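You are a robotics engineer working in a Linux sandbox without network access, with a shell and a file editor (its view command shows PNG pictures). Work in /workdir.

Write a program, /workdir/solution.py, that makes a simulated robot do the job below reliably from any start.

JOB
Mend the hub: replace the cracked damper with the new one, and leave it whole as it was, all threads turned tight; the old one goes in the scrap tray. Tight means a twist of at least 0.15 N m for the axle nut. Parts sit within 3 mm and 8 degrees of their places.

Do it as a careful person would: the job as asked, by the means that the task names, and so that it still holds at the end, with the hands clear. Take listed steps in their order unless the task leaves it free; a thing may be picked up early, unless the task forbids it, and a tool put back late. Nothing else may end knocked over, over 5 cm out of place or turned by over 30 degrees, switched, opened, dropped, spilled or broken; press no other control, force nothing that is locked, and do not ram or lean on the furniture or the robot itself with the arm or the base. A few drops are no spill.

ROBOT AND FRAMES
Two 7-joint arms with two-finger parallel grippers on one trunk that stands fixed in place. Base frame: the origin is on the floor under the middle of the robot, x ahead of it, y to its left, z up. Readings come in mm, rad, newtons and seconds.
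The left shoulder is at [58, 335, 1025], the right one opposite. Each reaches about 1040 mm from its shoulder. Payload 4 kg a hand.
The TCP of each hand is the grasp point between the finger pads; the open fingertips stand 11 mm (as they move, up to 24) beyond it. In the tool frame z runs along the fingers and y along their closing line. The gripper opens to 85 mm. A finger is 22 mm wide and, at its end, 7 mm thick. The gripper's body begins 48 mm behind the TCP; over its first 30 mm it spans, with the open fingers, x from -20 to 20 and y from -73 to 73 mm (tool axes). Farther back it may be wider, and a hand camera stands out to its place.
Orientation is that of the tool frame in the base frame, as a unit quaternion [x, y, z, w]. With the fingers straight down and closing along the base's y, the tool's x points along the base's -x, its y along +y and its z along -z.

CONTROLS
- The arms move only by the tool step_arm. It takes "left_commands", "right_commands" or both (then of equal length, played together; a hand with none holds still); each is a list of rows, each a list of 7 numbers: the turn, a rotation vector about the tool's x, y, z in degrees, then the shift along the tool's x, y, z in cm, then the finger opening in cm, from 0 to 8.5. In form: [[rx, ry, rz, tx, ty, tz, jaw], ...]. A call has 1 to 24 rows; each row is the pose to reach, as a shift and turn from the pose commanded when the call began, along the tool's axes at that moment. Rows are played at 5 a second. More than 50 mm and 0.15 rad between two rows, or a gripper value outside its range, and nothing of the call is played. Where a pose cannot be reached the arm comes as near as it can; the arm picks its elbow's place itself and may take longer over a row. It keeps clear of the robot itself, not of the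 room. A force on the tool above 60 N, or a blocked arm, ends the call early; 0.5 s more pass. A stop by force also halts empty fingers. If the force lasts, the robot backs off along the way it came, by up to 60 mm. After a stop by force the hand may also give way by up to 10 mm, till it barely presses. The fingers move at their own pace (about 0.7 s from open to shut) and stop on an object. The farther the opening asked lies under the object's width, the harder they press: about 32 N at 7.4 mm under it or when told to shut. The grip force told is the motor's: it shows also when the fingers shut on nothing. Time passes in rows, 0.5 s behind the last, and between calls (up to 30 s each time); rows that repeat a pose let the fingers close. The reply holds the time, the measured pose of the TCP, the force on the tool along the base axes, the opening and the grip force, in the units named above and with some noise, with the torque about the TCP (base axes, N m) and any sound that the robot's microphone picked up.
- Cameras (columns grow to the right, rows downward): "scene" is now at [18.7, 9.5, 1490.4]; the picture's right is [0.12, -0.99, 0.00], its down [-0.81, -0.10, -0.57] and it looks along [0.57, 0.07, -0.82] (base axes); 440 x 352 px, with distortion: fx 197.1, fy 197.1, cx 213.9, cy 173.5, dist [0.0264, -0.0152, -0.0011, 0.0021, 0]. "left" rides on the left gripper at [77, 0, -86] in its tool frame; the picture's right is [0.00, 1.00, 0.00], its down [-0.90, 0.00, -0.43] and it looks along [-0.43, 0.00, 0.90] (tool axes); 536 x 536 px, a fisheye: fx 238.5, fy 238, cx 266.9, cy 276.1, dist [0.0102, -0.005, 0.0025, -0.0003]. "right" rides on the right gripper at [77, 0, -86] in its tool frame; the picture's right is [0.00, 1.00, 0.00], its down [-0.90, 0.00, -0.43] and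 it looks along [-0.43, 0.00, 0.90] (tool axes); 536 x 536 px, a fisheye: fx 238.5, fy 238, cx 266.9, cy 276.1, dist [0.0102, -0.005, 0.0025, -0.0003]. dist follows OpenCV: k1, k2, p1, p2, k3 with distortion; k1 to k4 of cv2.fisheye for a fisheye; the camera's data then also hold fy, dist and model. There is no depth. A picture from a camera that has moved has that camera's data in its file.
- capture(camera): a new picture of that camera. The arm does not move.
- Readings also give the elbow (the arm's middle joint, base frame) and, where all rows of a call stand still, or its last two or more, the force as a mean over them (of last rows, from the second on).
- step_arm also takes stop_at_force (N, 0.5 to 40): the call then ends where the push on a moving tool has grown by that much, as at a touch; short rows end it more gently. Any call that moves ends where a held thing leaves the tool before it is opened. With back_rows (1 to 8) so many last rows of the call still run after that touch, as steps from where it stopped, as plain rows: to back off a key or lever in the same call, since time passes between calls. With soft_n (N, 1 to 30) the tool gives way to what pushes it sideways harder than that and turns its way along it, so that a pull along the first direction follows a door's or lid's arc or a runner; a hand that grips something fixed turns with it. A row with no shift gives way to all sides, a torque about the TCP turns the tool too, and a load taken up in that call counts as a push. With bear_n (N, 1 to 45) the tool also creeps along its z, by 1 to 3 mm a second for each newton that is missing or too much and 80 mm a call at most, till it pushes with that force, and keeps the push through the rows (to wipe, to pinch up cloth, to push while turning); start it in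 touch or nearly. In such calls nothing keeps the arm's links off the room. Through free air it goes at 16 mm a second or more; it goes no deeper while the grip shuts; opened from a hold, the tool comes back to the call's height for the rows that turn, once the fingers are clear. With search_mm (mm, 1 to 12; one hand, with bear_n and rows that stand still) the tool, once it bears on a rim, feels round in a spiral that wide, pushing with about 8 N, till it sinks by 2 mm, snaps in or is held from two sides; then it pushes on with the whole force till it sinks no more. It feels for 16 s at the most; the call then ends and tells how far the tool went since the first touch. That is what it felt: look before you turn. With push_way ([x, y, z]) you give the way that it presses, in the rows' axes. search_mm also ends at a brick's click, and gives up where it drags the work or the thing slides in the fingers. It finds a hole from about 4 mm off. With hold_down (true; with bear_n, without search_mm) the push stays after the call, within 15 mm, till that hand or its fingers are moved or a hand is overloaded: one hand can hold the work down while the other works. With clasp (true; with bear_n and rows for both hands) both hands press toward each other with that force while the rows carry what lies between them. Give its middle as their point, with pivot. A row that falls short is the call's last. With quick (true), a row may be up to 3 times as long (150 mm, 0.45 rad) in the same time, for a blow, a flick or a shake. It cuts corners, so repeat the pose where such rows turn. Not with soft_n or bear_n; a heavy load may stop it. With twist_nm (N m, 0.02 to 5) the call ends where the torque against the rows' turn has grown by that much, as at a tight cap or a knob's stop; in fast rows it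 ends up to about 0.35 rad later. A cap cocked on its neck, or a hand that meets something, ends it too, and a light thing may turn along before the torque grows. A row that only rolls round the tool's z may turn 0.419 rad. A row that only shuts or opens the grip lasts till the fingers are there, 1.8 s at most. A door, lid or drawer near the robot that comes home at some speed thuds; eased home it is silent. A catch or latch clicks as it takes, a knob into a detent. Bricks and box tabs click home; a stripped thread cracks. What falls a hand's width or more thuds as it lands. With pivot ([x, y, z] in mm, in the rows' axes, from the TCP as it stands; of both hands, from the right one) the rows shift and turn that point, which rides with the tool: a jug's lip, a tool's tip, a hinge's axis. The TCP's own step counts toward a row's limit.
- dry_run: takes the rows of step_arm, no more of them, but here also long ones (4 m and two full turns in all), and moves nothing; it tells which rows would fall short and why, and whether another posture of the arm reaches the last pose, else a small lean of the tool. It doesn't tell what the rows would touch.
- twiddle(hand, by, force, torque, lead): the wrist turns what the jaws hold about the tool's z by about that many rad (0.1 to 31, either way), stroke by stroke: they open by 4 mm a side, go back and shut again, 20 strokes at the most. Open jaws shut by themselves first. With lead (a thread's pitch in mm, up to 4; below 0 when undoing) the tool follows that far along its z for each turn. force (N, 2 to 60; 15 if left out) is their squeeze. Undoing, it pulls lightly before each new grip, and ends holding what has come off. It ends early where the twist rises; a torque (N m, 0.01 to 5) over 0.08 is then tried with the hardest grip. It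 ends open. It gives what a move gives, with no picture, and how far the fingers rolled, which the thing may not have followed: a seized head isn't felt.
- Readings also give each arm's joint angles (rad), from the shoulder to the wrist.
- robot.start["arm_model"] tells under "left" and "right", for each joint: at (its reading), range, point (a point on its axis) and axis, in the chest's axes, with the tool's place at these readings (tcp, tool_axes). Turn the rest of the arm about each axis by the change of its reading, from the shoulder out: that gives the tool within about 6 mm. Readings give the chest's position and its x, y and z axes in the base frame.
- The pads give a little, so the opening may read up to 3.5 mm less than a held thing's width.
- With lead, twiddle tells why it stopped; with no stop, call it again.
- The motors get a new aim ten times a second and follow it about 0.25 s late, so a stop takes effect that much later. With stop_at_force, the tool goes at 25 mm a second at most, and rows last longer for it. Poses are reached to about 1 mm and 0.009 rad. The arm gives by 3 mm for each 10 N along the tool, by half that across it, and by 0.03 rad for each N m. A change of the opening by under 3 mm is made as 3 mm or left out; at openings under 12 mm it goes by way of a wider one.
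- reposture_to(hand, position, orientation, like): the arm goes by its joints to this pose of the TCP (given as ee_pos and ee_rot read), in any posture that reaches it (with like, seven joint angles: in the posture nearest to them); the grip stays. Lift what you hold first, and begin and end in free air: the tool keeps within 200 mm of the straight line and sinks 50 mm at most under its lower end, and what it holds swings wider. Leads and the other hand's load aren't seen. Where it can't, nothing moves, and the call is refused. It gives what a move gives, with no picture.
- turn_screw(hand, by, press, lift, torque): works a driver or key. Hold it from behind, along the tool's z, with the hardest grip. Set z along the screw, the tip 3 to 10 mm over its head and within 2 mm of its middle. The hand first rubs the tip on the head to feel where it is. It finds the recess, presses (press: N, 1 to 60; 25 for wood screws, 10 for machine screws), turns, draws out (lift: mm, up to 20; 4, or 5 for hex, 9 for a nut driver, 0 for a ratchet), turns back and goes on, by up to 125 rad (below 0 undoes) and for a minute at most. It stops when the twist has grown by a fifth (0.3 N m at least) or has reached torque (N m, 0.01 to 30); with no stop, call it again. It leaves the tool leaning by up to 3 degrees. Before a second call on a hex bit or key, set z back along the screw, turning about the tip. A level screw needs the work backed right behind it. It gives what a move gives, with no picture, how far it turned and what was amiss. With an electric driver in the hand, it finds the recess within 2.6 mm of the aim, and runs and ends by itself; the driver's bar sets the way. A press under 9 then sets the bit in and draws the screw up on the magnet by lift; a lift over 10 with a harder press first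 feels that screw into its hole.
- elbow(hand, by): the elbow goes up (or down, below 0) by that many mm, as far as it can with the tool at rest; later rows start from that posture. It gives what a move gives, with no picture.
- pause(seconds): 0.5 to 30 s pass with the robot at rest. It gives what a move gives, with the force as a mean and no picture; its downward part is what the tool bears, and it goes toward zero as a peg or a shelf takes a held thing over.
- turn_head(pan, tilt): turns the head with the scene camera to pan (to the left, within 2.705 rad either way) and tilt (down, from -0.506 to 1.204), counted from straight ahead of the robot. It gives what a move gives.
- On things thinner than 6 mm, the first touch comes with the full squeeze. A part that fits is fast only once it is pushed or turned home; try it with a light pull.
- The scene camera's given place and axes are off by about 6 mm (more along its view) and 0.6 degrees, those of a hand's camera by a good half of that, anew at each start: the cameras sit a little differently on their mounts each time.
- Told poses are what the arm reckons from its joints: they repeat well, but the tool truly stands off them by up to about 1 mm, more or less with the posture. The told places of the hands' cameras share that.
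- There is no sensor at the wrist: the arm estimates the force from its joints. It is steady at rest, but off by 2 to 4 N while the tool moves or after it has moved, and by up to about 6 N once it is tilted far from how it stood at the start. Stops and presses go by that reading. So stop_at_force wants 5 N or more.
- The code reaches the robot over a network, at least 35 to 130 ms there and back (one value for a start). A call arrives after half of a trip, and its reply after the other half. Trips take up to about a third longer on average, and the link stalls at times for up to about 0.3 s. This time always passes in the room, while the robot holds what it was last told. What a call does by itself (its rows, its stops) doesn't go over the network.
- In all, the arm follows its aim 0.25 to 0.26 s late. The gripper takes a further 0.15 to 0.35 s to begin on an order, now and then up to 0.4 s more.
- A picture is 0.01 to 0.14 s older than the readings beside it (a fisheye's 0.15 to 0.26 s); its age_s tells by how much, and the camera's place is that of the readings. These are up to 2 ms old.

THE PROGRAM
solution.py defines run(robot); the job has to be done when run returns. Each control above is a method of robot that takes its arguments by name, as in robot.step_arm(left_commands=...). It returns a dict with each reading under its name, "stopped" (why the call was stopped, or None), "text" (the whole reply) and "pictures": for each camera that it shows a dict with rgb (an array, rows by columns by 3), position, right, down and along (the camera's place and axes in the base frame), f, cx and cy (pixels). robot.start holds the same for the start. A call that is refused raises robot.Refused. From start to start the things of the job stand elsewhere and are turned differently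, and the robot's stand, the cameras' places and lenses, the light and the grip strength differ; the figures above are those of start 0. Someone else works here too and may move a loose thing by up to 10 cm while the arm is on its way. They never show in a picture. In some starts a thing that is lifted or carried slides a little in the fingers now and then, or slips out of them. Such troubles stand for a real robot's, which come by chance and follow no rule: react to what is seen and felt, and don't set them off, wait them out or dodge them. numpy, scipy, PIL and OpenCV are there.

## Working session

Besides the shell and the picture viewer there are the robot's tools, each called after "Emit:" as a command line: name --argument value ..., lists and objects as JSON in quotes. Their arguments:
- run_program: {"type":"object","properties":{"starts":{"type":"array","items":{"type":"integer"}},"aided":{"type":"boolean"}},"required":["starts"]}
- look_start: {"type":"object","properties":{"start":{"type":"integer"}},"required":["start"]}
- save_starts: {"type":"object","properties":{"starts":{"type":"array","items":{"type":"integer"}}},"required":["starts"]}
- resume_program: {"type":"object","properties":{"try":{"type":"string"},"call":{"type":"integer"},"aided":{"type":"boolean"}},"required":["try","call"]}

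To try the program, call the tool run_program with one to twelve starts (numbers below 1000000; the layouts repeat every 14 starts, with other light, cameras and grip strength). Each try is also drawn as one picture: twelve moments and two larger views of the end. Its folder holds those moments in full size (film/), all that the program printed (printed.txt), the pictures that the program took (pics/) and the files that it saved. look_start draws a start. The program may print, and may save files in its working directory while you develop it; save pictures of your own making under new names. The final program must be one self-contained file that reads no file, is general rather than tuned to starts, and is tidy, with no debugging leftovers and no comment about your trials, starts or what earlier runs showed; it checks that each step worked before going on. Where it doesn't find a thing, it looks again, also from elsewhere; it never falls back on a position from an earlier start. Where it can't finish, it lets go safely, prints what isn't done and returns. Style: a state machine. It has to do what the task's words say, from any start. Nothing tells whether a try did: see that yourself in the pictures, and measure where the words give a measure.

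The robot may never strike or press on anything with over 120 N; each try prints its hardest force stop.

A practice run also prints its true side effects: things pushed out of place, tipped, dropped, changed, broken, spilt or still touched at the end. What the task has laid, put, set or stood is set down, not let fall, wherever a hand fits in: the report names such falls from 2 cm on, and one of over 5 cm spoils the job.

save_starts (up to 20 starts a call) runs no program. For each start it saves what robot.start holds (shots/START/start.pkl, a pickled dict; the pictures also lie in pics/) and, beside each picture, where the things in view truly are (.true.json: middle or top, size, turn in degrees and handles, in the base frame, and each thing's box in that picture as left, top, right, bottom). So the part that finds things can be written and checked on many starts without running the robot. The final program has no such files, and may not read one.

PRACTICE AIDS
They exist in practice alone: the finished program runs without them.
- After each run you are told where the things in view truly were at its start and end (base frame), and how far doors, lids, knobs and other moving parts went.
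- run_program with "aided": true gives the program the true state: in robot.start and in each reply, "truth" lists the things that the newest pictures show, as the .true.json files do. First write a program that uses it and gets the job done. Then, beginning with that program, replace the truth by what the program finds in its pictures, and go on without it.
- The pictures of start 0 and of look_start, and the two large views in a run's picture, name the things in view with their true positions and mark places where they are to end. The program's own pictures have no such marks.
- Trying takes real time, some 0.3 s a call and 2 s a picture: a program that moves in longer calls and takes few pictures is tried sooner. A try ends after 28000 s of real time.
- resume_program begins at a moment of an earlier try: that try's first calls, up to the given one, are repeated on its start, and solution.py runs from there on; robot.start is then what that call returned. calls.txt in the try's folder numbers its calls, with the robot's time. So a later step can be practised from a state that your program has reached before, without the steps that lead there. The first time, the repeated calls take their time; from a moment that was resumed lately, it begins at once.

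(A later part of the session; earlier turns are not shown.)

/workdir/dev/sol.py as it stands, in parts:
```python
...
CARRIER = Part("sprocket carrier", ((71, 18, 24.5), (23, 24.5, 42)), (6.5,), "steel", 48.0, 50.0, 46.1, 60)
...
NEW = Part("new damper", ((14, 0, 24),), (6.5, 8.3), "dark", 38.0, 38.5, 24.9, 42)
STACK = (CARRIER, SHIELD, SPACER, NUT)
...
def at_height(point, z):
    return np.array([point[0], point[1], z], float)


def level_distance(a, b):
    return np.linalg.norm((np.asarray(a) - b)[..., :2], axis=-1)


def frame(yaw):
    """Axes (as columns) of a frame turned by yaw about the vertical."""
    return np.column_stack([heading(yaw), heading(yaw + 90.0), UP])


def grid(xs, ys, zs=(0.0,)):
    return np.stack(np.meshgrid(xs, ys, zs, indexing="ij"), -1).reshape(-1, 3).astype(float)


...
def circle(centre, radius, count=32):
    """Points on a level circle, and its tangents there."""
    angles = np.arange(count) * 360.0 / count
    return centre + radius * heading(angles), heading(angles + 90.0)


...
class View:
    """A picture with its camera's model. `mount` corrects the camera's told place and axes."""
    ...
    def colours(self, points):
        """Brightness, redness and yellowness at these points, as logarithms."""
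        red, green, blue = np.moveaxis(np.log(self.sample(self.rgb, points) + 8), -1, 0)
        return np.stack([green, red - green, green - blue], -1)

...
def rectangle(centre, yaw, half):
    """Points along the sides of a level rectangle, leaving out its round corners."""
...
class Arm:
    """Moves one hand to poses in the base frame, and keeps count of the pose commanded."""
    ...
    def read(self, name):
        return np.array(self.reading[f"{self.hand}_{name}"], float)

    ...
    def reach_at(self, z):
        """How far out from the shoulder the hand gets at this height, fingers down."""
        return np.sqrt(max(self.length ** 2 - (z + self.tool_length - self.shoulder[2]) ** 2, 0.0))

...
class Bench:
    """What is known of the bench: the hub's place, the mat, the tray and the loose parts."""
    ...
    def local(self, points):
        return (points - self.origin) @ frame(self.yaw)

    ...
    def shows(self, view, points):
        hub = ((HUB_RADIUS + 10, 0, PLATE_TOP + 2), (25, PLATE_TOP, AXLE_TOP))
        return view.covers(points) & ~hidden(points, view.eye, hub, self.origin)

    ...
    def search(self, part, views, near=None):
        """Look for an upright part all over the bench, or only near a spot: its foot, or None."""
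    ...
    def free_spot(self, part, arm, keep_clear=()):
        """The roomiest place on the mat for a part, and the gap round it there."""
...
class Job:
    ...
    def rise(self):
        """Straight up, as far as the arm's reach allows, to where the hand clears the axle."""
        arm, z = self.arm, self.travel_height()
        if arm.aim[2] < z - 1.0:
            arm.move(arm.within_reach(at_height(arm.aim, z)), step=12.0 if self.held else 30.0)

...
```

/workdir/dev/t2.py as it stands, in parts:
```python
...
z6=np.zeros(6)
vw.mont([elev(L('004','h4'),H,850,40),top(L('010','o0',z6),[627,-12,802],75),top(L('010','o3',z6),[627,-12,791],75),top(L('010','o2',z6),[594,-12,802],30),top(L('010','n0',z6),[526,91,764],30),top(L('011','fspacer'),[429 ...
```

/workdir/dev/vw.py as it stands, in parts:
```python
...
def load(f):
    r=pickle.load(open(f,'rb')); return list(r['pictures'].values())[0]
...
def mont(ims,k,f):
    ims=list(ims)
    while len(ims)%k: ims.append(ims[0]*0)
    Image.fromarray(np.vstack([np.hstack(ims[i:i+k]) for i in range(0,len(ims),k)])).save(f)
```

Emit:
run_program --starts '[1,2,3,4,5,6,7,8,9,11,12,13]' --aided true

```text
start 1: the program ran to its end; ended at 38 s after 14 calls; force stops 0; side effects: none; picture: runs/014_start1/film.png
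truly, at the start (base frame, mm): damper middle [558.0, 145.0, 752.0], turned -80.0 degrees; sprocket carrier middle [663.0, 23.0, 809.0], turned -45.0 degrees; dust shield middle [663.0, 23.0, 835.0], turned -45.0 degrees; axle nut middle [663.0, 23.0, 866.0], turned -45.0 degrees; scrap tray top [513.0, -18.0, 744.0], turned 65.0 degrees; scrap tray middle [513.0, -18.0, 753.0], turned 65.0 degrees
truly, at the end (base frame, mm): damper middle [558.0, 145.0, 752.0], turned -80.0 degrees; sprocket carrier middle [663.0, 23.0, 809.0], turned -45.0 degrees; dust shield middle [663.0, 23.0, 835.0], turned -45.0 degrees; axle spacer middle [663.0, 23.0, 850.0], turned -45.0 degrees; axle nut middle [663.0, 23.0, 866.0], turned -45.0 degrees; scrap tray top [513.0, -18.0, 744.0], turned 65.0 degrees
[0] find_hub 
  hub [665.   21.7 816.2] -0.3 score 0.71
[3] measure_hub 
  plate [662.1  22.9 813.5] yaw 134.9 mount [ 1.6472e+00  1.2125e+00  6.1676e+00  2.1000e-03 -2.0000e-03 -4.8000e-03] misfit 0.12 touch -3.1 n 29
  mat [-212. -172.] [ 98. 202.] 44.9
  stock (array([514.97692871, -17.42422485, 741.0001256 ]), np.float64(64.69844055175781)) {'new damper': [557.0, 146.0, 741.0]}
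Not done: {'sprocket carrier': 'hub', 'dust shield': 'hub', 'axle spacer': 'hub', 'axle nut': 'hub', 'cracked damper': 'hub', 'new damper': 'bench'}
calls 14 real 19

start 2: the program ran to its end; ended at 38 s after 14 calls; force stops 0; side effects: none; picture: runs/014_start2/film.png
truly, at the start (base frame, mm): damper middle [600.0, -24.0, 752.0], turned 86.0 degrees; sprocket carrier middle [663.0, 94.0, 809.0], turned -45.0 degrees; dust shield middle [663.0, 94.0, 835.0], turned -45.0 degrees; axle spacer middle [663.0, 94.0, 850.0], turned -45.0 degrees; axle nut middle [663.0, 94.0, 866.0], turned -45.0 degrees; scrap tray top [516.0, 58.0, 744.0], turned 133.0 degrees; scrap tray middle [516.0, 58.0, 753.0], turned 133.0 degrees
truly, at the end (base frame, mm): damper middle [600.0, -24.0, 752.0], turned 86.0 degrees; sprocket carrier middle [663.0, 94.0, 809.0], turned -45.0 degrees; dust shield middle [663.0, 94.0, 835.0], turned -45.0 degrees; axle spacer middle [663.0, 94.0, 850.0], turned -45.0 degrees; axle nut middle [663.0, 94.0, 866.0], turned -45.0 degrees; scrap tray top [516.0, 58.0, 744.0], turned 133.0 degrees
[0] find_hub 
  hub [662.9  98.2 815.1] 0.0 score 0.73
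[3] measure_hub 
  plate [663.4  92.4 814.3] yaw 134.9 mount [ 2.8735e+00 -5.4666e+00  1.6455e+00 -1.9000e-03  4.5000e-03  9.0000e-04] misfit 0.15 touch -4.0 n 29
  mat [-212. -172.] [ 98. 202.] 44.9
  stock (array([520.32879639,  55.27558136, 741.80026015]), np.float64(131.93906021118164)) {'new damper': [601.0, -25.0, 742.0]}
Not done: {'sprocket carrier': 'hub', 'dust shield': 'hub', 'axle spacer': 'hub', 'axle nut': 'hub', 'cracked damper': 'hub', 'new damper': 'bench'}
calls 14 real 19

start 3: the program ran to its end; ended at 36 s after 14 calls; force stops 0; side effects: none; picture: runs/014_start3/film.png
truly, at the start (base frame, mm): damper middle [689.0, 7.0, 752.0], turned -107.0 degrees; sprocket carrier middle [663.0, 165.0, 809.0], turned -45.0 degrees; dust shield middle [663.0, 165.0, 835.0], turned -45.0 degrees; axle spacer middle [663.0, 165.0, 850.0], turned -45.0 degrees; axle nut middle [663.0, 165.0, 866.0], turned -45.0 degrees; scrap tray top [533.0, 93.0, 744.0], turned -5.0 degrees; scrap tray middle [533.0, 93.0, 753.0], turned -5.0 degrees
truly, at the end (base frame, mm): damper middle [689.0, 7.0, 752.0], turned -107.0 degrees; sprocket carrier middle [663.0, 165.0, 809.0], turned -45.0 degrees; dust shield middle [663.0, 165.0, 835.0], turned -45.0 degrees; axle spacer middle [663.0, 165.0, 850.0], turned -45.0 degrees; axle nut middle [663.0, 165.0, 866.0], turned -45.0 degrees; scrap tray top [533.0, 93.0, 744.0], turned -5.0 degrees
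[0] find_hub 
  hub [666.1 164.8 812.5] -0.3 score 0.72
[3] measure_hub 
  plate [661.9 165.  813.9] yaw 134.7 mount [ 1.1194e+00 -6.5880e-01  9.5610e-01 -6.6000e-03  6.4000e-03  2.0000e-04] misfit 0.13 touch -1.8 n 29
  mat [-212. -172.] [ 98. 202.] 44.7
  stock (array([534.52203369,  95.01383972, 741.40014681]), np.float64(176.3745574951172)) {'new damper': [681.0, 7.0, 741.0]}
Not done: {'sprocket carrier': 'hub', 'dust shield': 'hub', 'axle spacer': 'hub', 'axle nut': 'hub', 'cracked damper': 'hub', 'new damper': 'bench'}
calls 14 real 18

start 4: the program ran to its end; ended at 35 s after 14 calls; force stops 0; side effects: none; picture: runs/014_start4/film.png
truly, at the start (base frame, mm): damper middle [500.0, -110.0, 752.0], turned -64.0 degrees; sprocket carrier middle [592.0, -48.0, 809.0], turned -45.0 degrees; dust shield middle [592.0, -48.0, 835.0], turned -45.0 degrees; axle nut middle [592.0, -48.0, 866.0], turned -45.0 degrees; scrap tray top [455.0, -6.0, 744.0], turned 45.0 degrees; scrap tray middle [455.0, -6.0, 753.0], turned 45.0 degrees; leaflet middle [740.0, 84.0, 873.0], turned -46.0 degrees
truly, at the end (base frame, mm): damper middle [500.0, -110.0, 752.0], turned -64.0 degrees; sprocket carrier middle [592.0, -48.0, 809.0], turned -45.0 degrees; dust shield middle [592.0, -48.0, 835.0], turned -45.0 degrees; axle spacer middle [592.0, -48.0, 850.0], turned -45.0 degrees; axle nut middle [592.0, -48.0, 866.0], turned -45.0 degrees; scrap tray top [455.0, -6.0, 744.0], turned 45.0 degrees
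[0] find_hub 
  hub [593.6 -46.5 808.5] -0.3 score 0.72
[3] measure_hub 
  plate [592.3 -47.3 813.4] yaw 224.8 mount [ 7.7010e-01  4.9970e-01 -1.4757e+00 -5.1000e-03 -9.0000e-04 -3.7000e-03] misfit 0.12 touch 2.7 n 29
  mat [-212. -172.] [102. 202.] 44.8
  stock (array([456.87597656,  -3.77379608, 740.8998213 ]), np.float64(44.818824768066406)) {'new damper': [499.0, -109.0, 741.0]}
Not done: {'sprocket carrier': 'hub', 'dust shield': 'hub', 'axle spacer': 'hub', 'axle nut': 'hub', 'cracked damper': 'hub', 'new damper': 'bench'}
calls 14 real 19

start 5: the program ran to its end; ended at 14 s after 5 calls; force stops 0; side effects: none; picture: runs/014_start5/film.png
truly, at the start (base frame, mm): damper middle [520.0, -24.0, 752.0], turned 35.0 degrees; sprocket carrier middle [627.0, -83.0, 809.0], turned -45.0 degrees; dust shield middle [627.0, -83.0, 835.0], turned -45.0 degrees; axle nut middle [627.0, -83.0, 866.0], turned -45.0 degrees; scrap tray top [690.0, -221.0, 744.0], turned -127.0 degrees
truly, at the end (base frame, mm): damper middle [520.0, -24.0, 752.0], turned 35.0 degrees; sprocket carrier middle [627.0, -83.0, 809.0], turned -45.0 degrees; dust shield middle [627.0, -83.0, 835.0], turned -45.0 degrees; axle spacer middle [627.0, -83.0, 850.0], turned -45.0 degrees; axle nut middle [627.0, -83.0, 866.0], turned -45.0 degrees; scrap tray top [690.0, -221.0, 744.0], turned -127.0 degrees
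[0] find_hub 
  hub [625.  -83.1 802.3] 0.0 score 0.74
[3] measure_hub 
  !! 4 ['right hand out of reach, approached as far as the arm can: row 13 (row 13: joint 1 at its end (1 is at the shoulder); short by 11.0 mm and 0.105 rad)']
measure_hub: the right arm fell short
[4] recover 
Not done: {'sprocket carrier': 'hub', 'dust shield': 'hub', 'axle spacer': 'hub', 'axle nut': 'hub', 'cracked damper': 'hub', 'new damper': 'lost'}
calls 5 real 6

start 6: the program ran to its end; ended at 36 s after 14 calls; force stops 0; side effects: none; picture: runs/014_start6/film.png
truly, at the start (base frame, mm): damper middle [518.0, -68.0, 752.0], turned -170.0 degrees; sprocket carrier middle [663.0, -48.0, 809.0], turned -45.0 degrees; dust shield middle [663.0, -48.0, 835.0], turned -45.0 degrees; axle spacer middle [663.0, -48.0, 850.0], turned -45.0 degrees; axle nut middle [663.0, -48.0, 866.0], turned -45.0 degrees; scrap tray top [579.0, 50.0, 744.0], turned -171.0 degrees; scrap tray middle [579.0, 50.0, 753.0], turned -171.0 degrees; leaflet middle [808.0, 98.0, 873.0], turned -45.0 degrees
truly, at the end (base frame, mm): damper middle [518.0, -68.0, 752.0], turned -170.0 degrees; damper middle [663.0, -81.0, 790.0], turned -45.0 degrees; sprocket carrier middle [663.0, -48.0, 809.0], turned -45.0 degrees; dust shield middle [663.0, -48.0, 835.0], turned -45.0 degrees; axle spacer middle [663.0, -48.0, 850.0], turned -45.0 degrees; axle nut middle [663.0, -48.0, 866.0], turned -45.0 degrees; cracked damper middle [630.0, -48.0, 790.0], turned -45.0 degrees; scrap tray top [579.0, 50.0, 744.0], turned -171.0 degrees
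[0] find_hub 
  hub [660.9 -47.  808.8] 0.3 score 0.71
[3] measure_hub 
  plate [662.8 -47.1 814. ] yaw 225.2 mount [ 1.8346e+00 -2.5374e+00 -4.4581e+00 -7.2000e-03 -1.2000e-03 -2.5000e-03] misfit 0.13 touch 3.3 n 28
  mat [-212. -174.] [ 98. 202.] 45.2
  stock (array([580.14862061,  51.53981018, 741.49984971]), np.float64(8.901801109313965)) {'new damper': [519.0, -68.0, 741.0]}
Not done: {'sprocket carrier': 'hub', 'dust shield': 'hub', 'axle spacer': 'hub', 'axle nut': 'hub', 'cracked damper': 'hub', 'new damper': 'bench'}
calls 14 real 19

start 7: the program ran to its end; ended at 38 s after 14 calls; force stops 0; side effects: none; picture: runs/014_start7/film.png
truly, at the start (base frame, mm): damper middle [576.0, -25.0, 752.0], turned -105.0 degrees; sprocket carrier middle [698.0, -83.0, 809.0], turned -45.0 degrees; dust shield middle [698.0, -83.0, 835.0], turned -45.0 degrees; axle spacer middle [698.0, -83.0, 850.0], turned -45.0 degrees; axle nut middle [698.0, -83.0, 866.0], turned -45.0 degrees; scrap tray top [615.0, -217.0, 744.0], turned -4.0 degrees; scrap tray middle [615.0, -217.0, 753.0], turned -4.0 degrees
truly, at the end (base frame, mm): damper middle [576.0, -25.0, 752.0], turned -105.0 degrees; damper middle [698.0, -116.0, 790.0], turned -45.0 degrees; sprocket carrier middle [698.0, -83.0, 809.0], turned -45.0 degrees; dust shield middle [698.0, -83.0, 835.0], turned -45.0 degrees; axle spacer middle [698.0, -83.0, 850.0], turned -45.0 degrees; cracked damper middle [665.0, -83.0, 790.0], turned -45.0 degrees; scrap tray top [615.0, -217.0, 744.0], turned -4.0 degrees
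[0] find_hub 
  hub [692.2 -79.7 812.1] 0.0 score 0.70
[3] measure_hub 
  plate [696.8 -82.3 814. ] yaw 224.9 mount [ 2.4956e+00 -2.4292e+00 -7.4690e-01 -3.0000e-04  4.2000e-03  5.9000e-03] misfit 0.12 touch -1.0 n 28
  mat [-214. -172.] [ 98. 202.] 44.9
  stock (array([ 615.56219482, -214.54116821,  741.50008503]), np.float64(175.4585189819336)) {'new damper': [574.0, -24.0, 742.0]}
Not done: {'sprocket carrier': 'hub', 'dust shield': 'hub', 'axle spacer': 'hub', 'axle nut': 'hub', 'cracked damper': 'hub', 'new damper': 'bench'}
calls 14 real 18

start 8: the program ran to its end; ended at 37 s after 14 calls; force stops 0; side effects: none; picture: runs/014_start8/film.png
truly, at the start (base frame, mm): damper middle [680.0, -176.0, 752.0], turned 65.0 degrees; sprocket carrier middle [592.0, -48.0, 809.0], turned -45.0 degrees; dust shield middle [592.0, -48.0, 835.0], turned -45.0 degrees; axle spacer middle [592.0, -48.0, 850.0], turned -45.0 degrees; axle nut middle [592.0, -48.0, 866.0], turned -45.0 degrees; scrap tray top [463.0, -108.0, 744.0], turned 166.0 degrees; scrap tray middle [463.0, -108.0, 753.0], turned 166.0 degrees
truly, at the end (base frame, mm): damper middle [680.0, -176.0, 752.0], turned 65.0 degrees; sprocket carrier middle [592.0, -48.0, 809.0], turned -45.0 degrees; dust shield middle [592.0, -48.0, 835.0], turned -45.0 degrees; axle spacer middle [592.0, -48.0, 850.0], turned -45.0 degrees; axle nut middle [592.0, -48.0, 866.0], turned -45.0 degrees; scrap tray top [463.0, -108.0, 744.0], turned 166.0 degrees
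[0] find_hub 
  hub [594.1 -43.4 816.5] 0.3 score 0.68
[3] measure_hub 
  plate [591.5 -47.2 814.2] yaw 225.1 mount [-2.3090e-01 -1.7610e-01  4.6704e+00 -7.5000e-03  2.2000e-03  3.7000e-03] misfit 0.11 touch -3.2 n 29
  mat [-212. -172.] [ 98. 200.] 45.1
  stock (array([ 464.46408081, -106.5640564 ,  741.70017413]), np.float64(166.03521728515625)) {'new damper': [681.0, -175.0, 742.0]}
Not done: {'sprocket carrier': 'hub', 'dust shield': 'hub', 'axle spacer': 'hub', 'axle nut': 'hub', 'cracked damper': 'hub', 'new damper': 'bench'}
calls 14 real 20

start 9: the program ran to its end; ended at 36 s after 14 calls; force stops 0; side effects: none; picture: runs/014_start9/film.png
truly, at the start (base frame, mm): damper middle [571.0, -177.0, 752.0], turned -154.0 degrees; sprocket carrier middle [627.0, -12.0, 809.0], turned -45.0 degrees; dust shield middle [627.0, -12.0, 835.0], turned -45.0 degrees; axle spacer middle [627.0, -12.0, 850.0], turned -45.0 degrees; axle nut middle [627.0, -12.0, 866.0], turned -45.0 degrees; scrap tray top [486.0, -82.0, 744.0], turned -9.0 degrees; scrap tray middle [486.0, -82.0, 753.0], turned -9.0 degrees; leaflet middle [784.0, 122.0, 873.0], turned -45.0 degrees
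truly, at the end (base frame, mm): damper middle [571.0, -177.0, 752.0], turned -154.0 degrees; sprocket carrier middle [627.0, -12.0, 809.0], turned -45.0 degrees; dust shield middle [627.0, -12.0, 835.0], turned -45.0 degrees; axle spacer middle [627.0, -12.0, 850.0], turned -45.0 degrees; axle nut middle [627.0, -12.0, 866.0], turned -45.0 degrees; scrap tray top [486.0, -82.0, 744.0], turned -9.0 degrees
[0] find_hub 
  hub [628.7  -9.3 811.6] 0.3 score 0.75
[3] measure_hub 
  plate [627.4 -11.  814.7] yaw 224.7 mount [-1.5981  1.35    0.1648 -0.0021  0.0021  0.0091] misfit 0.14 touch 0.2 n 29
  mat [-212. -172.] [ 98. 202.] 44.7
  stock (array([487.33157349, -78.1519165 , 742.20000659]), np.float64(170.28758239746094)) {'new damper': [572.0, -173.0, 742.0]}
Not done: {'sprocket carrier': 'hub', 'dust shield': 'hub', 'axle spacer': 'hub', 'axle nut': 'hub', 'cracked damper': 'hub', 'new damper': 'bench'}
calls 14 real 19

start 11: the program ran to its end; ended at 35 s after 14 calls; force stops 0; side effects: none; picture: runs/014_start11/film.png
truly, at the start (base frame, mm): damper middle [468.0, 411.0, 752.0], turned 50.0 degrees; sprocket carrier middle [452.0, 585.0, 809.0], turned 0.0 degrees; dust shield middle [452.0, 585.0, 835.0], turned 0.0 degrees; axle spacer middle [452.0, 585.0, 850.0], turned 0.0 degrees; axle nut middle [452.0, 585.0, 866.0], turned 0.0 degrees; scrap tray top [326.0, 495.0, 744.0], turned 15.0 degrees; scrap tray middle [326.0, 495.0, 753.0], turned 15.0 degrees; leaflet middle [473.0, 794.0, 873.0], turned 0.0 degrees
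truly, at the end (base frame, mm): damper middle [468.0, 411.0, 752.0], turned 50.0 degrees; sprocket carrier middle [452.0, 585.0, 809.0], turned 0.0 degrees; dust shield middle [452.0, 585.0, 835.0], turned 0.0 degrees; axle spacer middle [452.0, 585.0, 850.0], turned 0.0 degrees; axle nut middle [452.0, 585.0, 866.0], turned 0.0 degrees; scrap tray top [326.0, 495.0, 744.0], turned 15.0 degrees; scrap tray middle [326.0, 495.0, 753.0], turned 15.0 degrees
[0] find_hub 
  hub [450.  582.3 809.8] 0.3 score 0.64
[3] measure_hub 
  plate [452.8 584.4 814.1] yaw 180.3 mount [ 1.1433e+00 -4.3212e+00 -3.6384e+00 -4.8000e-03 -2.9000e-03 -1.7000e-03] misfit 0.11 touch 2.2 n 29
  mat [-212. -172.] [98. 80.] 90.3
  stock (array([327.68359375, 495.33691406, 741.59990597]), np.float64(15.511086463928223)) {'new damper': [470.0, 411.0, 742.0]}
Not done: {'sprocket carrier': 'hub', 'dust shield': 'hub', 'axle spacer': 'hub', 'axle nut': 'hub', 'cracked damper': 'hub', 'new damper': 'bench'}
calls 14 real 17

start 12: the program ran to its end; ended at 34 s after 14 calls; force stops 0; side effects: none; picture: runs/014_start12/film.png
truly, at the start (base frame, mm): damper middle [504.0, -54.0, 752.0], turned 29.0 degrees; sprocket carrier middle [592.0, 94.0, 809.0], turned -45.0 degrees; dust shield middle [592.0, 94.0, 835.0], turned -45.0 degrees; axle spacer middle [592.0, 94.0, 850.0], turned -45.0 degrees; axle nut middle [592.0, 94.0, 866.0], turned -45.0 degrees; scrap tray top [423.0, 50.0, 744.0], turned 26.0 degrees; scrap tray middle [423.0, 50.0, 753.0], turned 26.0 degrees
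truly, at the end (base frame, mm): damper middle [504.0, -54.0, 752.0], turned 29.0 degrees; sprocket carrier middle [592.0, 94.0, 809.0], turned -45.0 degrees; dust shield middle [592.0, 94.0, 835.0], turned -45.0 degrees; axle spacer middle [592.0, 94.0, 850.0], turned -45.0 degrees; axle nut middle [592.0, 94.0, 866.0], turned -45.0 degrees; scrap tray top [423.0, 50.0, 744.0], turned 26.0 degrees
[0] find_hub 
  hub [591.5  96.1 805.2] 0.0 score 0.69
[3] measure_hub 
  plate [593.   93.6 814. ] yaw 134.8 mount [-1.2783e+00 -1.7050e+00 -6.6202e+00 -4.8000e-03  2.1000e-03  1.3000e-03] misfit 0.10 touch 5.6 n 29
  mat [-212. -172.] [100. 202.] 44.8
  stock (array([425.82180786,  51.55435181, 741.49977941]), np.float64(24.212644577026367)) {'new damper': [506.0, -54.0, 741.0]}
Not done: {'sprocket carrier': 'hub', 'dust shield': 'hub', 'axle spacer': 'hub', 'axle nut': 'hub', 'cracked damper': 'hub', 'new damper': 'bench'}
calls 14 real 17

start 13: the program ran to its end; ended at 35 s after 14 calls; force stops 0; side effects: none; picture: runs/014_start13/film.png
truly, at the start (base frame, mm): damper middle [487.0, -214.0, 752.0], turned 45.0 degrees; sprocket carrier middle [556.0, -12.0, 809.0], turned -45.0 degrees; dust shield middle [556.0, -12.0, 835.0], turned -45.0 degrees; axle spacer middle [556.0, -12.0, 850.0], turned -45.0 degrees; axle nut middle [556.0, -12.0, 866.0], turned -45.0 degrees; scrap tray top [400.0, -19.0, 744.0], turned 121.0 degrees; leaflet middle [698.0, 117.0, 873.0], turned -43.0 degrees; scrap tray middle [400.0, -19.0, 753.0], turned 121.0 degrees
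truly, at the end (base frame, mm): damper middle [487.0, -214.0, 752.0], turned 45.0 degrees; sprocket carrier middle [556.0, -12.0, 809.0], turned -45.0 degrees; dust shield middle [556.0, -12.0, 835.0], turned -45.0 degrees; axle spacer middle [556.0, -12.0, 850.0], turned -45.0 degrees; axle nut middle [556.0, -12.0, 866.0], turned -45.0 degrees; scrap tray top [400.0, -19.0, 744.0], turned 121.0 degrees
[0] find_hub 
  hub [553.7  -6.3 810. ] 0.3 score 0.74
[3] measure_hub 
  plate [556.2 -12.4 814.1] yaw 225.1 mount [ 4.5188e+00  2.1619e+00 -1.3664e+00 -3.7000e-03  4.0000e-03  2.2000e-03] misfit 0.09 touch 2.2 n 29
  mat [-212. -174.] [ 94. 202.] 45.1
  stock (array([400.86529541, -18.21553802, 741.59986022]), np.float64(121.05338668823242)) {'new damper': [487.0, -215.0, 742.0]}
Not done: {'sprocket carrier': 'hub', 'dust shield': 'hub', 'axle spacer': 'hub', 'axle nut': 'hub', 'cracked damper': 'hub', 'new damper': 'bench'}
calls 14 real 18
```

```bash
cd /workdir; cut -c1-330 runs/014_start5/log.txt; python3 - <<'E'
import pickle,numpy as np
d=pickle.load(open('shots/5/start.pkl','rb'))
for h in ('left','right'):
    m=d['arm_model'][h]
    print(h)
    for k,v in m.items(): print(' ',k,np.round(v,3).tolist())
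import glob
for s in [1,2,3,4,5,6,7,8,9,11,12,13]:
    for f in sorted(glob.glob(f'runs/014_start{s}/c*.pkl')):
        st=pickle.load(open(f,'rb')); h=list(st['pictures'])[0]
        print(s,h,st['state'][h+'_joint angles'],st['state'][h+'_elbow'])
E
```

```text
== find_hub
1 step_arm left 2.7 [358.9, 386.7, 1149.4] F [-0.6, 0.3, -0.9] Tz 0.05 w 85.1 0.0 j [0.401, 1.566] 2.244 el 1445.0 []
2 step_arm right 6.8 [552.4, -107.6, 1069.8] F [0.1, -0.6, 0.7] Tz 0.14 w 85.1 0.1 j [2.011, 1.03] 0.255 el 1336.0 []
3 capture [('damper', [520.0, -24.0, 752.0], 35.0, 0), ('sprocket carrier', [627.0, -83.0, 809.0], -45.0, 0), ('dust shield', [627.0, -83.0, 835.0], -45.0, 0), ('axle nut', [627.0, -83.0, 866.0], -45.0, 0), ('scrap tray', [690.0, -221.0, 753.0], -127.0, 0)]
== measure_hub
4 step_arm right 10.7 [615.9, -86.8, 926.0] F [-0.9, -0.3, 1.4] Tz 0.14 w 85.1 0.0 j [1.669, 1.061] 1.517 el 1194.0 ['right hand out of reach, approached as far as the arm can: row 13 (row 13: joint 1 at its end (1 is at the shoulder); short by 11.0 mm and 0.105 rad)']
== recover
5 step_arm right 14.1 [359.9, -380.1, 1150.2] F [1.0, 0.5, 0.1] Tz 0.11 w 85.1 0.1 j [1.061, 1.573] 1.25 el 1364.1 []
left
  at [0.686, 0.189, 0.017, 1.362, -0.003, 1.591, 2.472]
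  range [[-3.054, 3.054], [-2.199, 2.199], [-3.054, 3.054], [0.035, 2.531], [-3.054, 3.054], [-2.042, 2.042], [-3.054, 3.054]]
  point [[60.0, 330.0, -128.4], [63.4, 334.2, 0.0], [98.0, 314.1, 206.6], [124.6, 284.1, 413.3], [284.0, 149.8, 417.5], [367.0, 83.9, 419.6], [366.9, 83.7, 252.2]]
  axis [[0.0, 0.0, -1.0], [0.633, 0.774, 0.0], [0.145, -0.119, 0.982], [0.62, 0.784, 0.003], [0.784, -0.62, 0.02], [0.62, 0.784, 0.0], [0.0, -0.0, -1.0]]Traceback (most recent call last):
  File "<stdin>", line 6, in <module>
    return _wrapfunc(a, 'round', decimals=decimals, out=out)
    return _wrapit(obj, method, *args, **kwds)
    result = getattr(arr, method)(*args, **kwds)
numpy._core._exceptions._UFuncOutputCastingError: Cannot cast ufunc 'multiply' output from dtype('float64') to dtype('bool') with casting rule 'same_kind'
```

```bash
cd /workdir; python3 - <<'E'
import pickle,numpy as np
d=pickle.load(open('shots/5/start.pkl','rb'))
for h in ('right',):
    m=d['arm_model'][h]
    for k,v in m.items(): print(' ',k,v)
for s in range(34):
    d=pickle.load(open(f'shots/{s}/start.pkl','rb'))
    print(s,d['left_joint angles'],d['left_ee_pos'],d['right_joint angles'],d['right_ee_pos'])
import glob
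for s in [1,2,3,4,5,6,7,8,9,11,12,13]:
    for f in sorted(glob.glob(f'runs/014_start{s}/c*.pkl')):
        st=pickle.load(open(f,'rb')); h=list(st['pictures'])[0]
        print(s,h,st['state'][h+'_joint angles'],st['state'][h+'_elbow'])
E
```

```text
  at [2.05722, -0.51382, 1.1849, 1.5523, 0.48415, 1.77186, 2.32146]
  range [[-3.05433, 3.05433], [-2.19911, 2.19911], [-3.05433, 3.05433], [0.03491, 2.53073], [-3.05433, 3.05433], [-2.04204, 2.04204], [-3.05433, 3.05433]]
  point [[60.0, -330.0, -128.4], [64.8, -327.5, 0.0], [118.7, -415.9, 183.2], [162.5, -503.9, 369.3], [297.6, -351.5, 414.2], [368.5, -275.7, 435.5], [368.6, -275.4, 268.0]]
  axis [[0.0, 0.0, 1.0], [-0.884, -0.4675, 0.0], [-0.2298, 0.4345, -0.8709], [-0.7099, 0.5372, 0.4554], [-0.6699, -0.7147, -0.2012], [-0.7295, 0.6839, -0.0006], [-0.0015, -0.0007, 1.0]]
  slides [False, False, False, False, False, False, False]
  tcp [368.8, -275.3, 126.0]
  tool_axes [[-1.0, 0.0024, -0.0015], [0.0024, 1.0, 0.0007], [0.0015, 0.0007, -1.0]]
0 [-0.29, 0.185, -0.75, 1.459, 0.126, 1.546, 2.686] [407.6, 213.3, 1123.2] [0.597, 0.119, -0.017, 1.395, 0.003, 1.628, 2.527] [356.6, -120.3, 1151.4]
1 [0.093, 0.073, -0.178, 1.48, 0.012, 1.592, 2.871] [390.6, 242.6, 1141.4] [-0.087, 0.293, -0.709, 1.401, 0.19, 1.515, 2.531] [430.4, -161.7, 1103.0]
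2 [-0.365, 0.265, -0.93, 1.532, 0.213, 1.449, 2.567] [414.7, 199.4, 1086.3] [0.045, 0.29, -0.552, 1.393, 0.152, 1.503, 2.552] [434.1, -151.4, 1099.0]
3 [2.257, -0.78, 1.271, 1.527, 0.764, 1.812, 2.271] [444.5, 313.0, 1097.9] [0.29, 0.367, -0.387, 1.243, 0.136, 1.557, 2.487] [449.8, -96.6, 1105.3]
4 [0.145, 0.335, -0.499, 1.386, 0.161, 1.459, 2.503] [442.6, 125.0, 1080.0] [-0.815, 0.394, -1.566, 1.47, 0.396, 1.66, 2.428] [391.2, -241.8, 1137.3]
5 [0.686, 0.188, 0.017, 1.361, -0.003, 1.59, 2.473] [367.0, 83.5, 1135.2] [2.058, -0.513, 1.185, 1.552, 0.483, 1.772, 2.321] [368.6, -275.6, 1150.9]
6 [0.017, 0.337, -0.642, 1.433, 0.202, 1.438, 2.484] [438.4, 138.7, 1073.5] [-0.058, 0.241, -0.607, 1.302, 0.136, 1.641, 2.615] [424.0, -178.2, 1147.5]
7 [0.084, 0.297, -0.536, 1.269, 0.15, 1.616, 2.548] [436.6, 144.8, 1133.6] [-0.41, 0.255, -0.993, 1.401, 0.211, 1.599, 2.58] [411.4, -204.8, 1133.7]
8 [0.428, 0.192, -0.3, 1.328, 0.058, 1.63, 2.421] [365.3, 90.5, 1147.7] [-0.457, 0.412, -0.941, 1.442, 0.332, 1.454, 2.658] [477.5, -258.6, 1068.2]
9 [0.284, 0.342, -0.36, 1.227, 0.119, 1.592, 2.522] [446.7, 107.9, 1120.1] [-0.237, 0.187, -0.714, 1.319, 0.12, 1.679, 2.686] [408.3, -210.7, 1164.6]
10 [0.164, 0.316, -0.468, 1.274, 0.141, 1.583, 2.531] [441.6, 129.6, 1121.1] [-0.171, 0.251, -0.716, 1.501, 0.164, 1.45, 2.592] [420.9, -185.3, 1087.2]
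11 [-0.147, 0.099, 0.49, 1.428, -0.049, 1.625, -2.51] [361.4, 522.4, 1150.4] [0.845, 0.4, -0.007, 1.131, 0.002, 1.609, 2.295] [375.1, 29.6, 1115.6]
12 [-0.726, 0.532, -1.686, 1.471, 0.534, 1.714, 2.248] [397.4, 231.3, 1129.3] [-0.122, 0.356, -0.801, 1.504, 0.257, 1.389, 2.447] [434.2, -151.8, 1056.4]
13 [0.133, 0.269, -0.414, 1.433, 0.108, 1.464, 2.601] [432.8, 154.2, 1088.7] [-0.562, 0.269, -1.171, 1.386, 0.248, 1.646, 2.566] [404.3, -218.5, 1147.7]
14 [-0.62, 0.445, -1.477, 1.431, 0.443, 1.656, 2.334] [408.8, 210.6, 1127.7] [-0.305, 0.169, -0.745, 1.424, 0.113, 1.59, 2.71] [404.4, -219.0, 1138.2]
15 [-0.454, 0.387, -1.204, 1.491, 0.36, 1.51, 2.398] [419.5, 187.7, 1090.4] [0.045, 0.265, -0.515, 1.407, 0.129, 1.503, 2.588] [430.5, -160.7, 1102.3]
16 [-0.946, 0.421, -1.7, 1.522, 0.422, 1.669, 2.417] [378.1, 261.7, 1134.9] [0.63, 0.169, -0.031, 1.372, 0.005, 1.599, 2.478] [364.2, -94.4, 1139.2]
17 [1.018, 0.354, 1.403, 1.473, -0.349, 1.604, -2.779] [445.1, 311.7, 1116.2] [0.4, 0.391, -0.279, 1.147, 0.106, 1.616, 2.487] [454.0, -77.0, 1120.2]
18 [0.255, 0.368, -0.405, 1.374, 0.143, 1.429, 2.485] [448.1, 103.0, 1065.8] [2.265, -0.459, 1.429, 1.538, 0.461, 1.66, 2.337] [397.4, -232.1, 1127.1]
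19 [0.169, 0.372, -0.55, 1.253, 0.19, 1.569, 2.454] [446.9, 106.7, 1109.1] [2.278, -0.454, 1.422, 1.475, 0.454, 1.721, 2.344] [397.1, -232.6, 1146.2]
20 [-0.183, 0.271, -0.794, 1.302, 0.192, 1.642, 2.562] [424.2, 179.3, 1146.7] [-0.145, 0.274, -0.707, 1.539, 0.18, 1.395, 2.566] [423.7, -178.6, 1067.6]
21 [0.248, 0.365, -0.44, 1.23, 0.152, 1.578, 2.48] [448.4, 101.2, 1112.7] [-0.75, 0.569, -1.482, 1.414, 0.569, 1.655, 2.48] [458.1, -292.7, 1103.2]
22 [0.34, 0.382, -0.344, 1.194, 0.126, 1.587, 2.48] [451.8, 85.9, 1112.0] [-0.272, 0.197, -0.733, 1.55, 0.133, 1.445, 2.67] [408.6, -210.9, 1090.0]
23 [0.456, 0.122, -0.182, 1.363, 0.023, 1.658, 2.508] [355.8, 122.2, 1160.5] [-0.686, 0.541, -1.328, 1.496, 0.525, 1.51, 2.503] [466.2, -279.7, 1063.8]
24 [-0.349, 0.248, -0.913, 1.44, 0.195, 1.548, 2.588] [413.3, 199.7, 1118.7] [2.293, -0.485, 1.457, 1.606, 0.482, 1.593, 2.3] [399.4, -227.6, 1100.4]
25 [-0.426, 0.009, 0.101, 1.613, 0.0, 1.518, -2.615] [336.2, 489.3, 1119.6] [0.888, 0.417, 0.038, 1.166, -0.016, 1.559, 2.29] [373.9, 40.3, 1096.5]
26 [-0.635, 0.452, -1.19, 1.417, 0.415, 1.548, 2.615] [466.4, 279.3, 1091.9] [0.265, 0.347, -0.393, 1.201, 0.131, 1.618, 2.51] [447.0, -108.0, 1127.8]
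27 [-0.077, 0.274, -0.679, 1.314, 0.171, 1.611, 2.564] [428.5, 167.7, 1135.5] [-0.176, 0.258, -0.764, 1.339, 0.175, 1.614, 2.578] [421.4, -181.4, 1138.3]
28 [0.03, 0.237, -0.504, 1.297, 0.115, 1.635, 2.627] [426.0, 172.9, 1145.9] [0.532, 0.119, -0.091, 1.4, 0.01, 1.625, 2.52] [356.1, -122.0, 1150.1]
29 [-0.37, 0.269, -0.976, 1.389, 0.222, 1.595, 2.559] [415.9, 197.4, 1132.4] [0.105, 0.358, -0.572, 1.388, 0.192, 1.452, 2.468] [443.8, -121.8, 1074.7]
30 [-0.164, 0.094, -0.476, 1.4, 0.042, 1.658, 2.834] [391.7, 240.7, 1162.2] [-0.075, 0.316, -0.744, 1.342, 0.213, 1.56, 2.498] [434.2, -152.4, 1115.2]
31 [-0.723, 0.339, -1.382, 1.52, 0.33, 1.553, 2.492] [399.0, 229.6, 1111.7] [0.576, 0.202, -0.134, 1.279, 0.026, 1.662, 2.436] [367.3, -81.3, 1156.3]
32 [-0.115, 0.251, -0.658, 1.491, 0.154, 1.45, 2.595] [423.2, 180.5, 1087.3] [-0.543, 0.253, -1.119, 1.422, 0.229, 1.604, 2.587] [405.0, -218.2, 1136.5]
33 [0.241, 0.346, -0.405, 1.323, 0.136, 1.497, 2.506] [446.8, 110.9, 1090.7] [-0.808, 0.576, -1.489, 1.51, 0.574, 1.578, 2.48] [451.6, -302.2, 1077.4]
1 left [0.525, 0.777, 0.185, 0.623, -0.129, 1.752, 0.061] [319.0, 186.9, 1324.2]
1 left [0.447, 1.054, -0.098, 0.536, 0.084, 1.553, 1.836] [392.0, 177.0, 1232.9]
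1 left [0.508, 1.045, 0.155, 0.548, -0.134, 1.552, 0.072] [380.8, 158.1, 1235.1]
1 left [0.581, 1.056, 0.469, 0.565, -0.408, 1.571, -1.834] [369.9, 133.0, 1229.9]
2 left [0.264, 0.67, -0.257, 0.843, 0.157, 1.646, 0.134] [312.8, 268.0, 1356.0]
2 left [0.187, 0.986, -0.553, 0.787, 0.459, 1.461, 1.796] [404.0, 271.0, 1260.0]
2 left [0.279, 0.939, -0.241, 0.808, 0.194, 1.41, 0.122] [387.0, 242.1, 1275.0]
2 left [0.429, 0.918, 0.18, 0.829, -0.143, 1.4, -1.763] [367.1, 194.9, 1279.1]
3 left [2.936, -0.735, 2.11, 1.002, 0.616, 1.682, 0.489] [335.0, 371.9, 1341.1]
3 left [2.99, -1.098, 1.955, 0.953, 0.97, 1.564, 1.824] [430.1, 372.1, 1222.0]
3 left [3.053, -0.998, 2.253, 0.951, 0.717, 1.452, 0.106] [411.0, 345.1, 1257.1]
3 left [3.06, -0.986, 2.288, 0.956, 0.689, 1.436, -1.908] [408.9, 341.9, 1260.9]
4 right [0.155, 0.588, -0.653, 1.084, 0.342, 1.573, 0.209] [289.0, -301.0, 1377.0]
4 right [0.122, 0.984, -0.942, 1.047, 0.749, 1.422, 1.737] [406.1, -296.0, 1262.0]
4 right [0.239, 0.878, -0.578, 1.061, 0.454, 1.314, 0.15] [373.9, -259.8, 1295.9]
4 right [0.428, 0.815, -0.127, 1.066, 0.094, 1.265, -1.7] [340.9, -208.0, 1314.1]
5 right [3.063, -0.752, 2.011, 1.03, 0.672, 1.7, 0.255] [344.0, -337.9, 1336.0]
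6 right [0.408, 0.712, -0.059, 0.744, 0.037, 1.686, 0.113] [314.0, -226.0, 1342.9]
6 right [0.333, 1.023, -0.372, 0.672, 0.318, 1.487, 1.813] [400.0, -219.0, 1246.1]
6 right [0.421, 0.991, -0.056, 0.689, 0.045, 1.459, 0.105] [384.0, -190.9, 1255.0]
6 right [0.529, 0.99, 0.3, 0.707, -0.253, 1.464, -1.799] [366.7, -156.9, 1253.9]
7 right [0.272, 0.791, -0.284, 0.616, 0.202, 1.752, 0.138] [349.2, -255.0, 1322.0]
7 right [0.265, 1.101, -0.513, 0.517, 0.452, 1.585, 1.864] [422.0, -238.1, 1218.1]
7 right [0.312, 1.072, -0.283, 0.534, 0.25, 1.557, 0.056] [413.0, -222.0, 1228.1]
7 right [0.386, 1.049, 0.03, 0.555, -0.021, 1.534, -1.834] [400.1, -198.2, 1234.2]
8 right [0.311, 0.567, -0.344, 1.038, 0.18, 1.564, 0.19] [275.1, -266.8, 1380.7]
8 right [0.211, 0.904, -0.675, 1.023, 0.52, 1.368, 1.742] [382.0, -267.9, 1287.9]
8 right [0.367, 0.827, -0.281, 1.04, 0.213, 1.299, 0.173] [350.2, -225.0, 1310.9]
8 right [0.569, 0.805, 0.176, 1.054, -0.134, 1.288, -1.712] [319.1, -170.9, 1316.2]
9 right [0.438, 0.665, -0.185, 0.845, 0.115, 1.641, 0.063] [296.9, -225.0, 1357.0]
9 right [0.356, 1.0, -0.503, 0.749, 0.421, 1.466, 1.796] [392.0, -213.0, 1255.2]
9 right [0.456, 0.953, -0.164, 0.775, 0.136, 1.417, 0.122] [370.0, -184.3, 1269.0]
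9 right [0.592, 0.949, 0.236, 0.78, -0.19, 1.428, -1.775] [348.1, -143.0, 1269.0]
11 left [-0.368, 0.182, 0.265, 1.583, -0.047, 1.384, -0.005] [130.9, 363.0, 1437.9]
11 left [-0.183, 0.545, 0.599, 1.665, -0.344, 1.042, -1.669] [276.0, 377.0, 1382.9]
11 left [-0.457, 0.499, 0.176, 1.658, -0.096, 0.993, -0.216] [239.0, 423.9, 1394.0]
11 left [-0.817, 0.531, -0.36, 1.646, 0.209, 1.002, 1.641] [200.0, 488.1, 1389.0]
12 left [-0.003, 0.583, -0.806, 1.15, 0.41, 1.564, 0.304] [287.9, 337.9, 1379.1]
12 left [-0.021, 0.988, -1.058, 1.162, 0.826, 1.415, 1.719] [408.1, 346.0, 1261.1]
12 left [0.098, 0.859, -0.686, 1.166, 0.522, 1.288, 0.171] [375.2, 305.9, 1303.0]
12 left [0.311, 0.768, -0.202, 1.18, 0.147, 1.21, -1.688] [339.0, 246.0, 1328.2]
13 right [0.293, 0.529, -0.501, 1.14, 0.243, 1.534, 0.079] [262.1, -275.0, 1390.0]
13 right [0.218, 0.925, -0.852, 1.11, 0.658, 1.368, 1.702] [387.0, -265.2, 1282.0]
13 right [0.356, 0.824, -0.48, 1.124, 0.363, 1.269, 0.166] [349.9, -228.9, 1313.0]
13 right [0.581, 0.771, 0.005, 1.14, -0.005, 1.229, -1.684] [308.0, -173.9, 1327.0]
```

```bash
cd /workdir; cat > dev/off.py <<'E'
import sys,glob,pickle,re; sys.path.insert(0,'dev')
from sol import *
import vw
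def parse(d):
    t=open(d+'/printed.txt').read()
    m=re.search(r'plate \[(.*?)\] yaw (\S+) mount \[(.*?)\]',t,re.S)
    if not m: return None
    return np.array(m[1].split(),float),float(m[2]),np.array(m[3].split(),float)
def views(d,n=4):
    p=parse(d); fs=sorted(glob.glob(d+'/c*.pkl'))[:n]
    return p[0],p[1],[View(vw.load(f),p[2]) for f in fs]
DIRS=[d for d in sorted(glob.glob('runs/01[34]_*')) if parse(d)]
E
cat > dev/t4.py <<'E'
import sys; sys.path.insert(0,'dev')
from off import *
np.set_printoptions(linewidth=250,precision=2,suppress=True)
for d in DIRS:
    plate,yaw,vs=views(d); b=Bench(at_height(plate,740),90 if plate[1]>400 else 45)
    distances, across = np.arange(76.0, 330.0, 2.0), np.arange(-72.0, 73.0, 4.0)
    out=[]
    for side in range(4):
        strip = b.origin + grid(distances, across) @ frame(b.yaw + 90.0 * side).T
        strip = strip.reshape(len(distances), len(across), 3)
        R=[[],[]]
        for view in vs:
            light, red, yellow = np.moveaxis(view.colours(strip), -1, 0)
            blocked = (yellow > 0.6) | ~b.shows(view, strip)
            blocked = cv2.dilate(blocked.astype(np.uint8), np.ones((9, 5), np.uint8)) > 0
            for k,f in enumerate((light,red+yellow)):
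                R[k].append(np.ma.array(np.roll(f, -2, 0) - np.roll(f, 2, 0), mask=blocked))
        e=[98,200,212,172][side]
        for k in range(2):
            r=np.ma.hstack(R[k]); rise=np.where(r.count(1) >= 15, np.ma.median(r, 1).filled(0), 0); rise[:2]=0;rise[-2:]=0
            out.append('%5.2f/%5.2f'%(rise[distances<e-8].max(),rise[abs(distances-e)<6].max()))
        out.append('|')
    print(d[-7:],*out)
E
python3 dev/t4.py
```

```text
_start0  0.01/ 0.51  0.00/ 0.18 |  0.15/ 0.24  0.01/ 0.23 |  0.02/ 0.23  0.02/ 0.21 |  0.02/ 0.22  0.00/ 0.23 |
_start1  0.01/ 0.20  0.01/ 0.23 |  0.11/ 0.25  0.01/ 0.21 |  0.03/ 0.23  0.01/ 0.20 |  0.03/ 0.22  0.00/ 0.21 |
start11  0.01/ 0.21  0.00/ 0.23 |  0.14/ 0.25  0.01/ 0.21 |  0.04/ 0.23  0.01/ 0.20 |  0.02/ 0.23  0.00/ 0.22 |
start12  0.00/ 0.34  0.00/ 0.19 |  0.10/ 0.24  0.01/ 0.22 |  0.02/ 0.23  0.01/ 0.21 |  0.02/ 0.23  0.00/ 0.22 |
start13  0.01/ 0.37  0.00/ 0.20 |  0.07/ 0.24  0.01/ 0.23 |  0.03/ 0.22  0.01/ 0.21 |  0.03/ 0.22  0.00/ 0.21 |
_start2  0.00/ 0.56  0.00/ 0.16 |  0.11/ 0.23  0.01/ 0.20 |  0.05/ 0.23  0.01/ 0.20 |  0.04/ 0.21  0.00/ 0.21 |
_start3  0.01/ 0.17  0.00/ 0.23 |  0.09/ 0.25  0.01/ 0.22 |  0.02/ 0.24  0.03/ 0.22 |  0.02/ 0.23  0.00/ 0.22 |
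_start4  0.00/ 0.52  0.01/ 0.19 |  0.10/ 0.27  0.01/ 0.22 |  0.03/ 0.23  0.01/ 0.20 |  0.03/ 0.22  0.00/ 0.21 |
_start6  0.03/ 0.21  0.00/ 0.23 |  0.04/ 0.27  0.01/ 0.23 |  0.03/ 0.22  0.01/ 0.21 |  0.03/ 0.22  0.00/ 0.22 |
_start7  0.01/ 0.20  0.01/ 0.23 |  0.10/ 0.23  0.01/ 0.21 |  0.03/ 0.23  0.01/ 0.19 |  0.02/ 0.22  0.00/ 0.20 |
_start8  0.02/ 0.20  0.01/ 0.22 |  0.07/ 0.25  0.01/ 0.22 |  0.01/ 0.23  0.03/ 0.21 |  0.03/ 0.24  0.01/ 0.20 |
_start9  0.01/ 0.21  0.01/ 0.23 |  0.09/ 0.23  0.01/ 0.21 |  0.03/ 0.23  0.03/ 0.20 |  0.03/ 0.22  0.00/ 0.21 |
```

```bash
cd /workdir; cat > dev/t3.py <<'E'
import sys,time; sys.path.insert(0,'dev')
from sol import *; from col import tr,pickle
import vw
class R: Refused=Exception
ims=[]
for s in range(14):
    d=pickle.load(open(f'shots/{s}/start.pkl','rb')); th=tr(s); H=np.array(th['sprocket carrier']['centre'])
    r=R(); r.start=d; arm=min((Arm(r,h) for h in('left','right')),key=lambda a:level_distance(H,a.shoulder))
    b=Bench(at_height(H,740),th['sprocket carrier']['yaw']+90); b.low=np.array([-212,-172]); b.high=np.array([98,202])
    t=th.get('scrap tray')
    b.tray=(at_height(t['centre'],740),t['yaw']) if t else (np.array([690,-221,740.]),-127)
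    b.spots[NEW]=at_height(th['damper']['centre'],740); out=[]
    for p in STACK[::-1]:
        kc=[] if p is CARRIER else [(b.free_spot(CARRIER,arm)[0],71)]
        sp,g=b.free_spot(p,arm,kc); b.spots[p]=sp; out.append((*np.round(b.local(sp))[:2].astype(int).tolist(),round(g)))
    print(s,arm.hand,round(arm.reach_at(932.5)-level_distance(H,arm.shoulder)),out)
    im=np.full((400,420,3),255,np.uint8)
    P=lambda p:(int(215-b.local(p)[1]),int(130-b.local(p)[0]))
    cv2.rectangle(im,(215-202,130-98),(215+172,130+212),(150,170,200),2)
    cv2.circle(im,P(b.origin),62,(0,0,0),2)
    c=b.tray[0]+grid([-55,55],[-42,42])[[0,1,3,2]]@frame(b.tray[1]).T
    cv2.polylines(im,[np.array([P(x) for x in c])],True,(220,170,0),2)
    for p,f in b.spots.items(): cv2.circle(im,P(f),int(p.radius),{'dark':(0,0,0),'steel':(120,120,120),'red':(255,0,0)}[p.colour],2)
    cv2.circle(im,P(arm.shoulder),int(arm.reach_at(932)),(0,160,0),1); cv2.circle(im,P(arm.shoulder),int(arm.reach_at(830)),(0,0,200),1)
    cv2.putText(im,f'{s} {arm.hand}',(10,20),0,.6,(0,0,0),1); ims.append(im)
vw.mont(ims,5,'dev/o.png')
E
python3 dev/t3.py
```

```text
0 right 46 [(-27, -112, 24), (-67, 153, 25), (-167, 158, 27), (-137, -112, 26)]
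1 left 18 [(-37, 118, 22), (-172, 168, 26), (48, 108, 12), (-132, -42, -1)]
2 left 45 [(-162, -97, 24), (-192, -27, 21), (-92, -82, 4), (8, 153, 20)]
3 left 76 [(-147, -82, 25), (-162, 163, 25), (-182, -142, 18), (-42, 153, 25)]
4 right 89 [(-32, -112, 25), (43, 113, 25), (-182, 48, 26), (-142, -102, 25)]
5 right 83 [(-112, -32, 25), (38, 113, 26), (-172, -82, 26), (-147, 93, 26)]
6 right 28 [(-117, 8, 26), (-152, 148, 25), (-182, 48, 25), (-142, -102, 25)]
7 right 9 [(23, 138, 26), (-72, -112, 26), (-107, 48, 8), (-157, 153, 25)]
8 right 90 [(-27, 113, 25), (38, 133, 25), (-82, 168, 27), (-137, -117, 26)]
9 right 42 [(-87, -102, 25), (-17, -117, 26), (-182, 173, 26), (-42, 153, 25)]
10 right 43 [(-112, -32, 25), (-112, 38, 25), (-42, -122, 26), (-152, 143, 25)]
11 left 231 [(28, 113, 25), (38, -112, 25), (-182, 63, 25), (-132, -117, 24)]
12 left 109 [(-102, -87, 25), (-37, -112, 25), (-167, -127, 25), (3, 158, 25)]
13 right 102 [(28, 113, 25), (-117, -12, 26), (28, -122, 25), (-102, -127, 10)]
```

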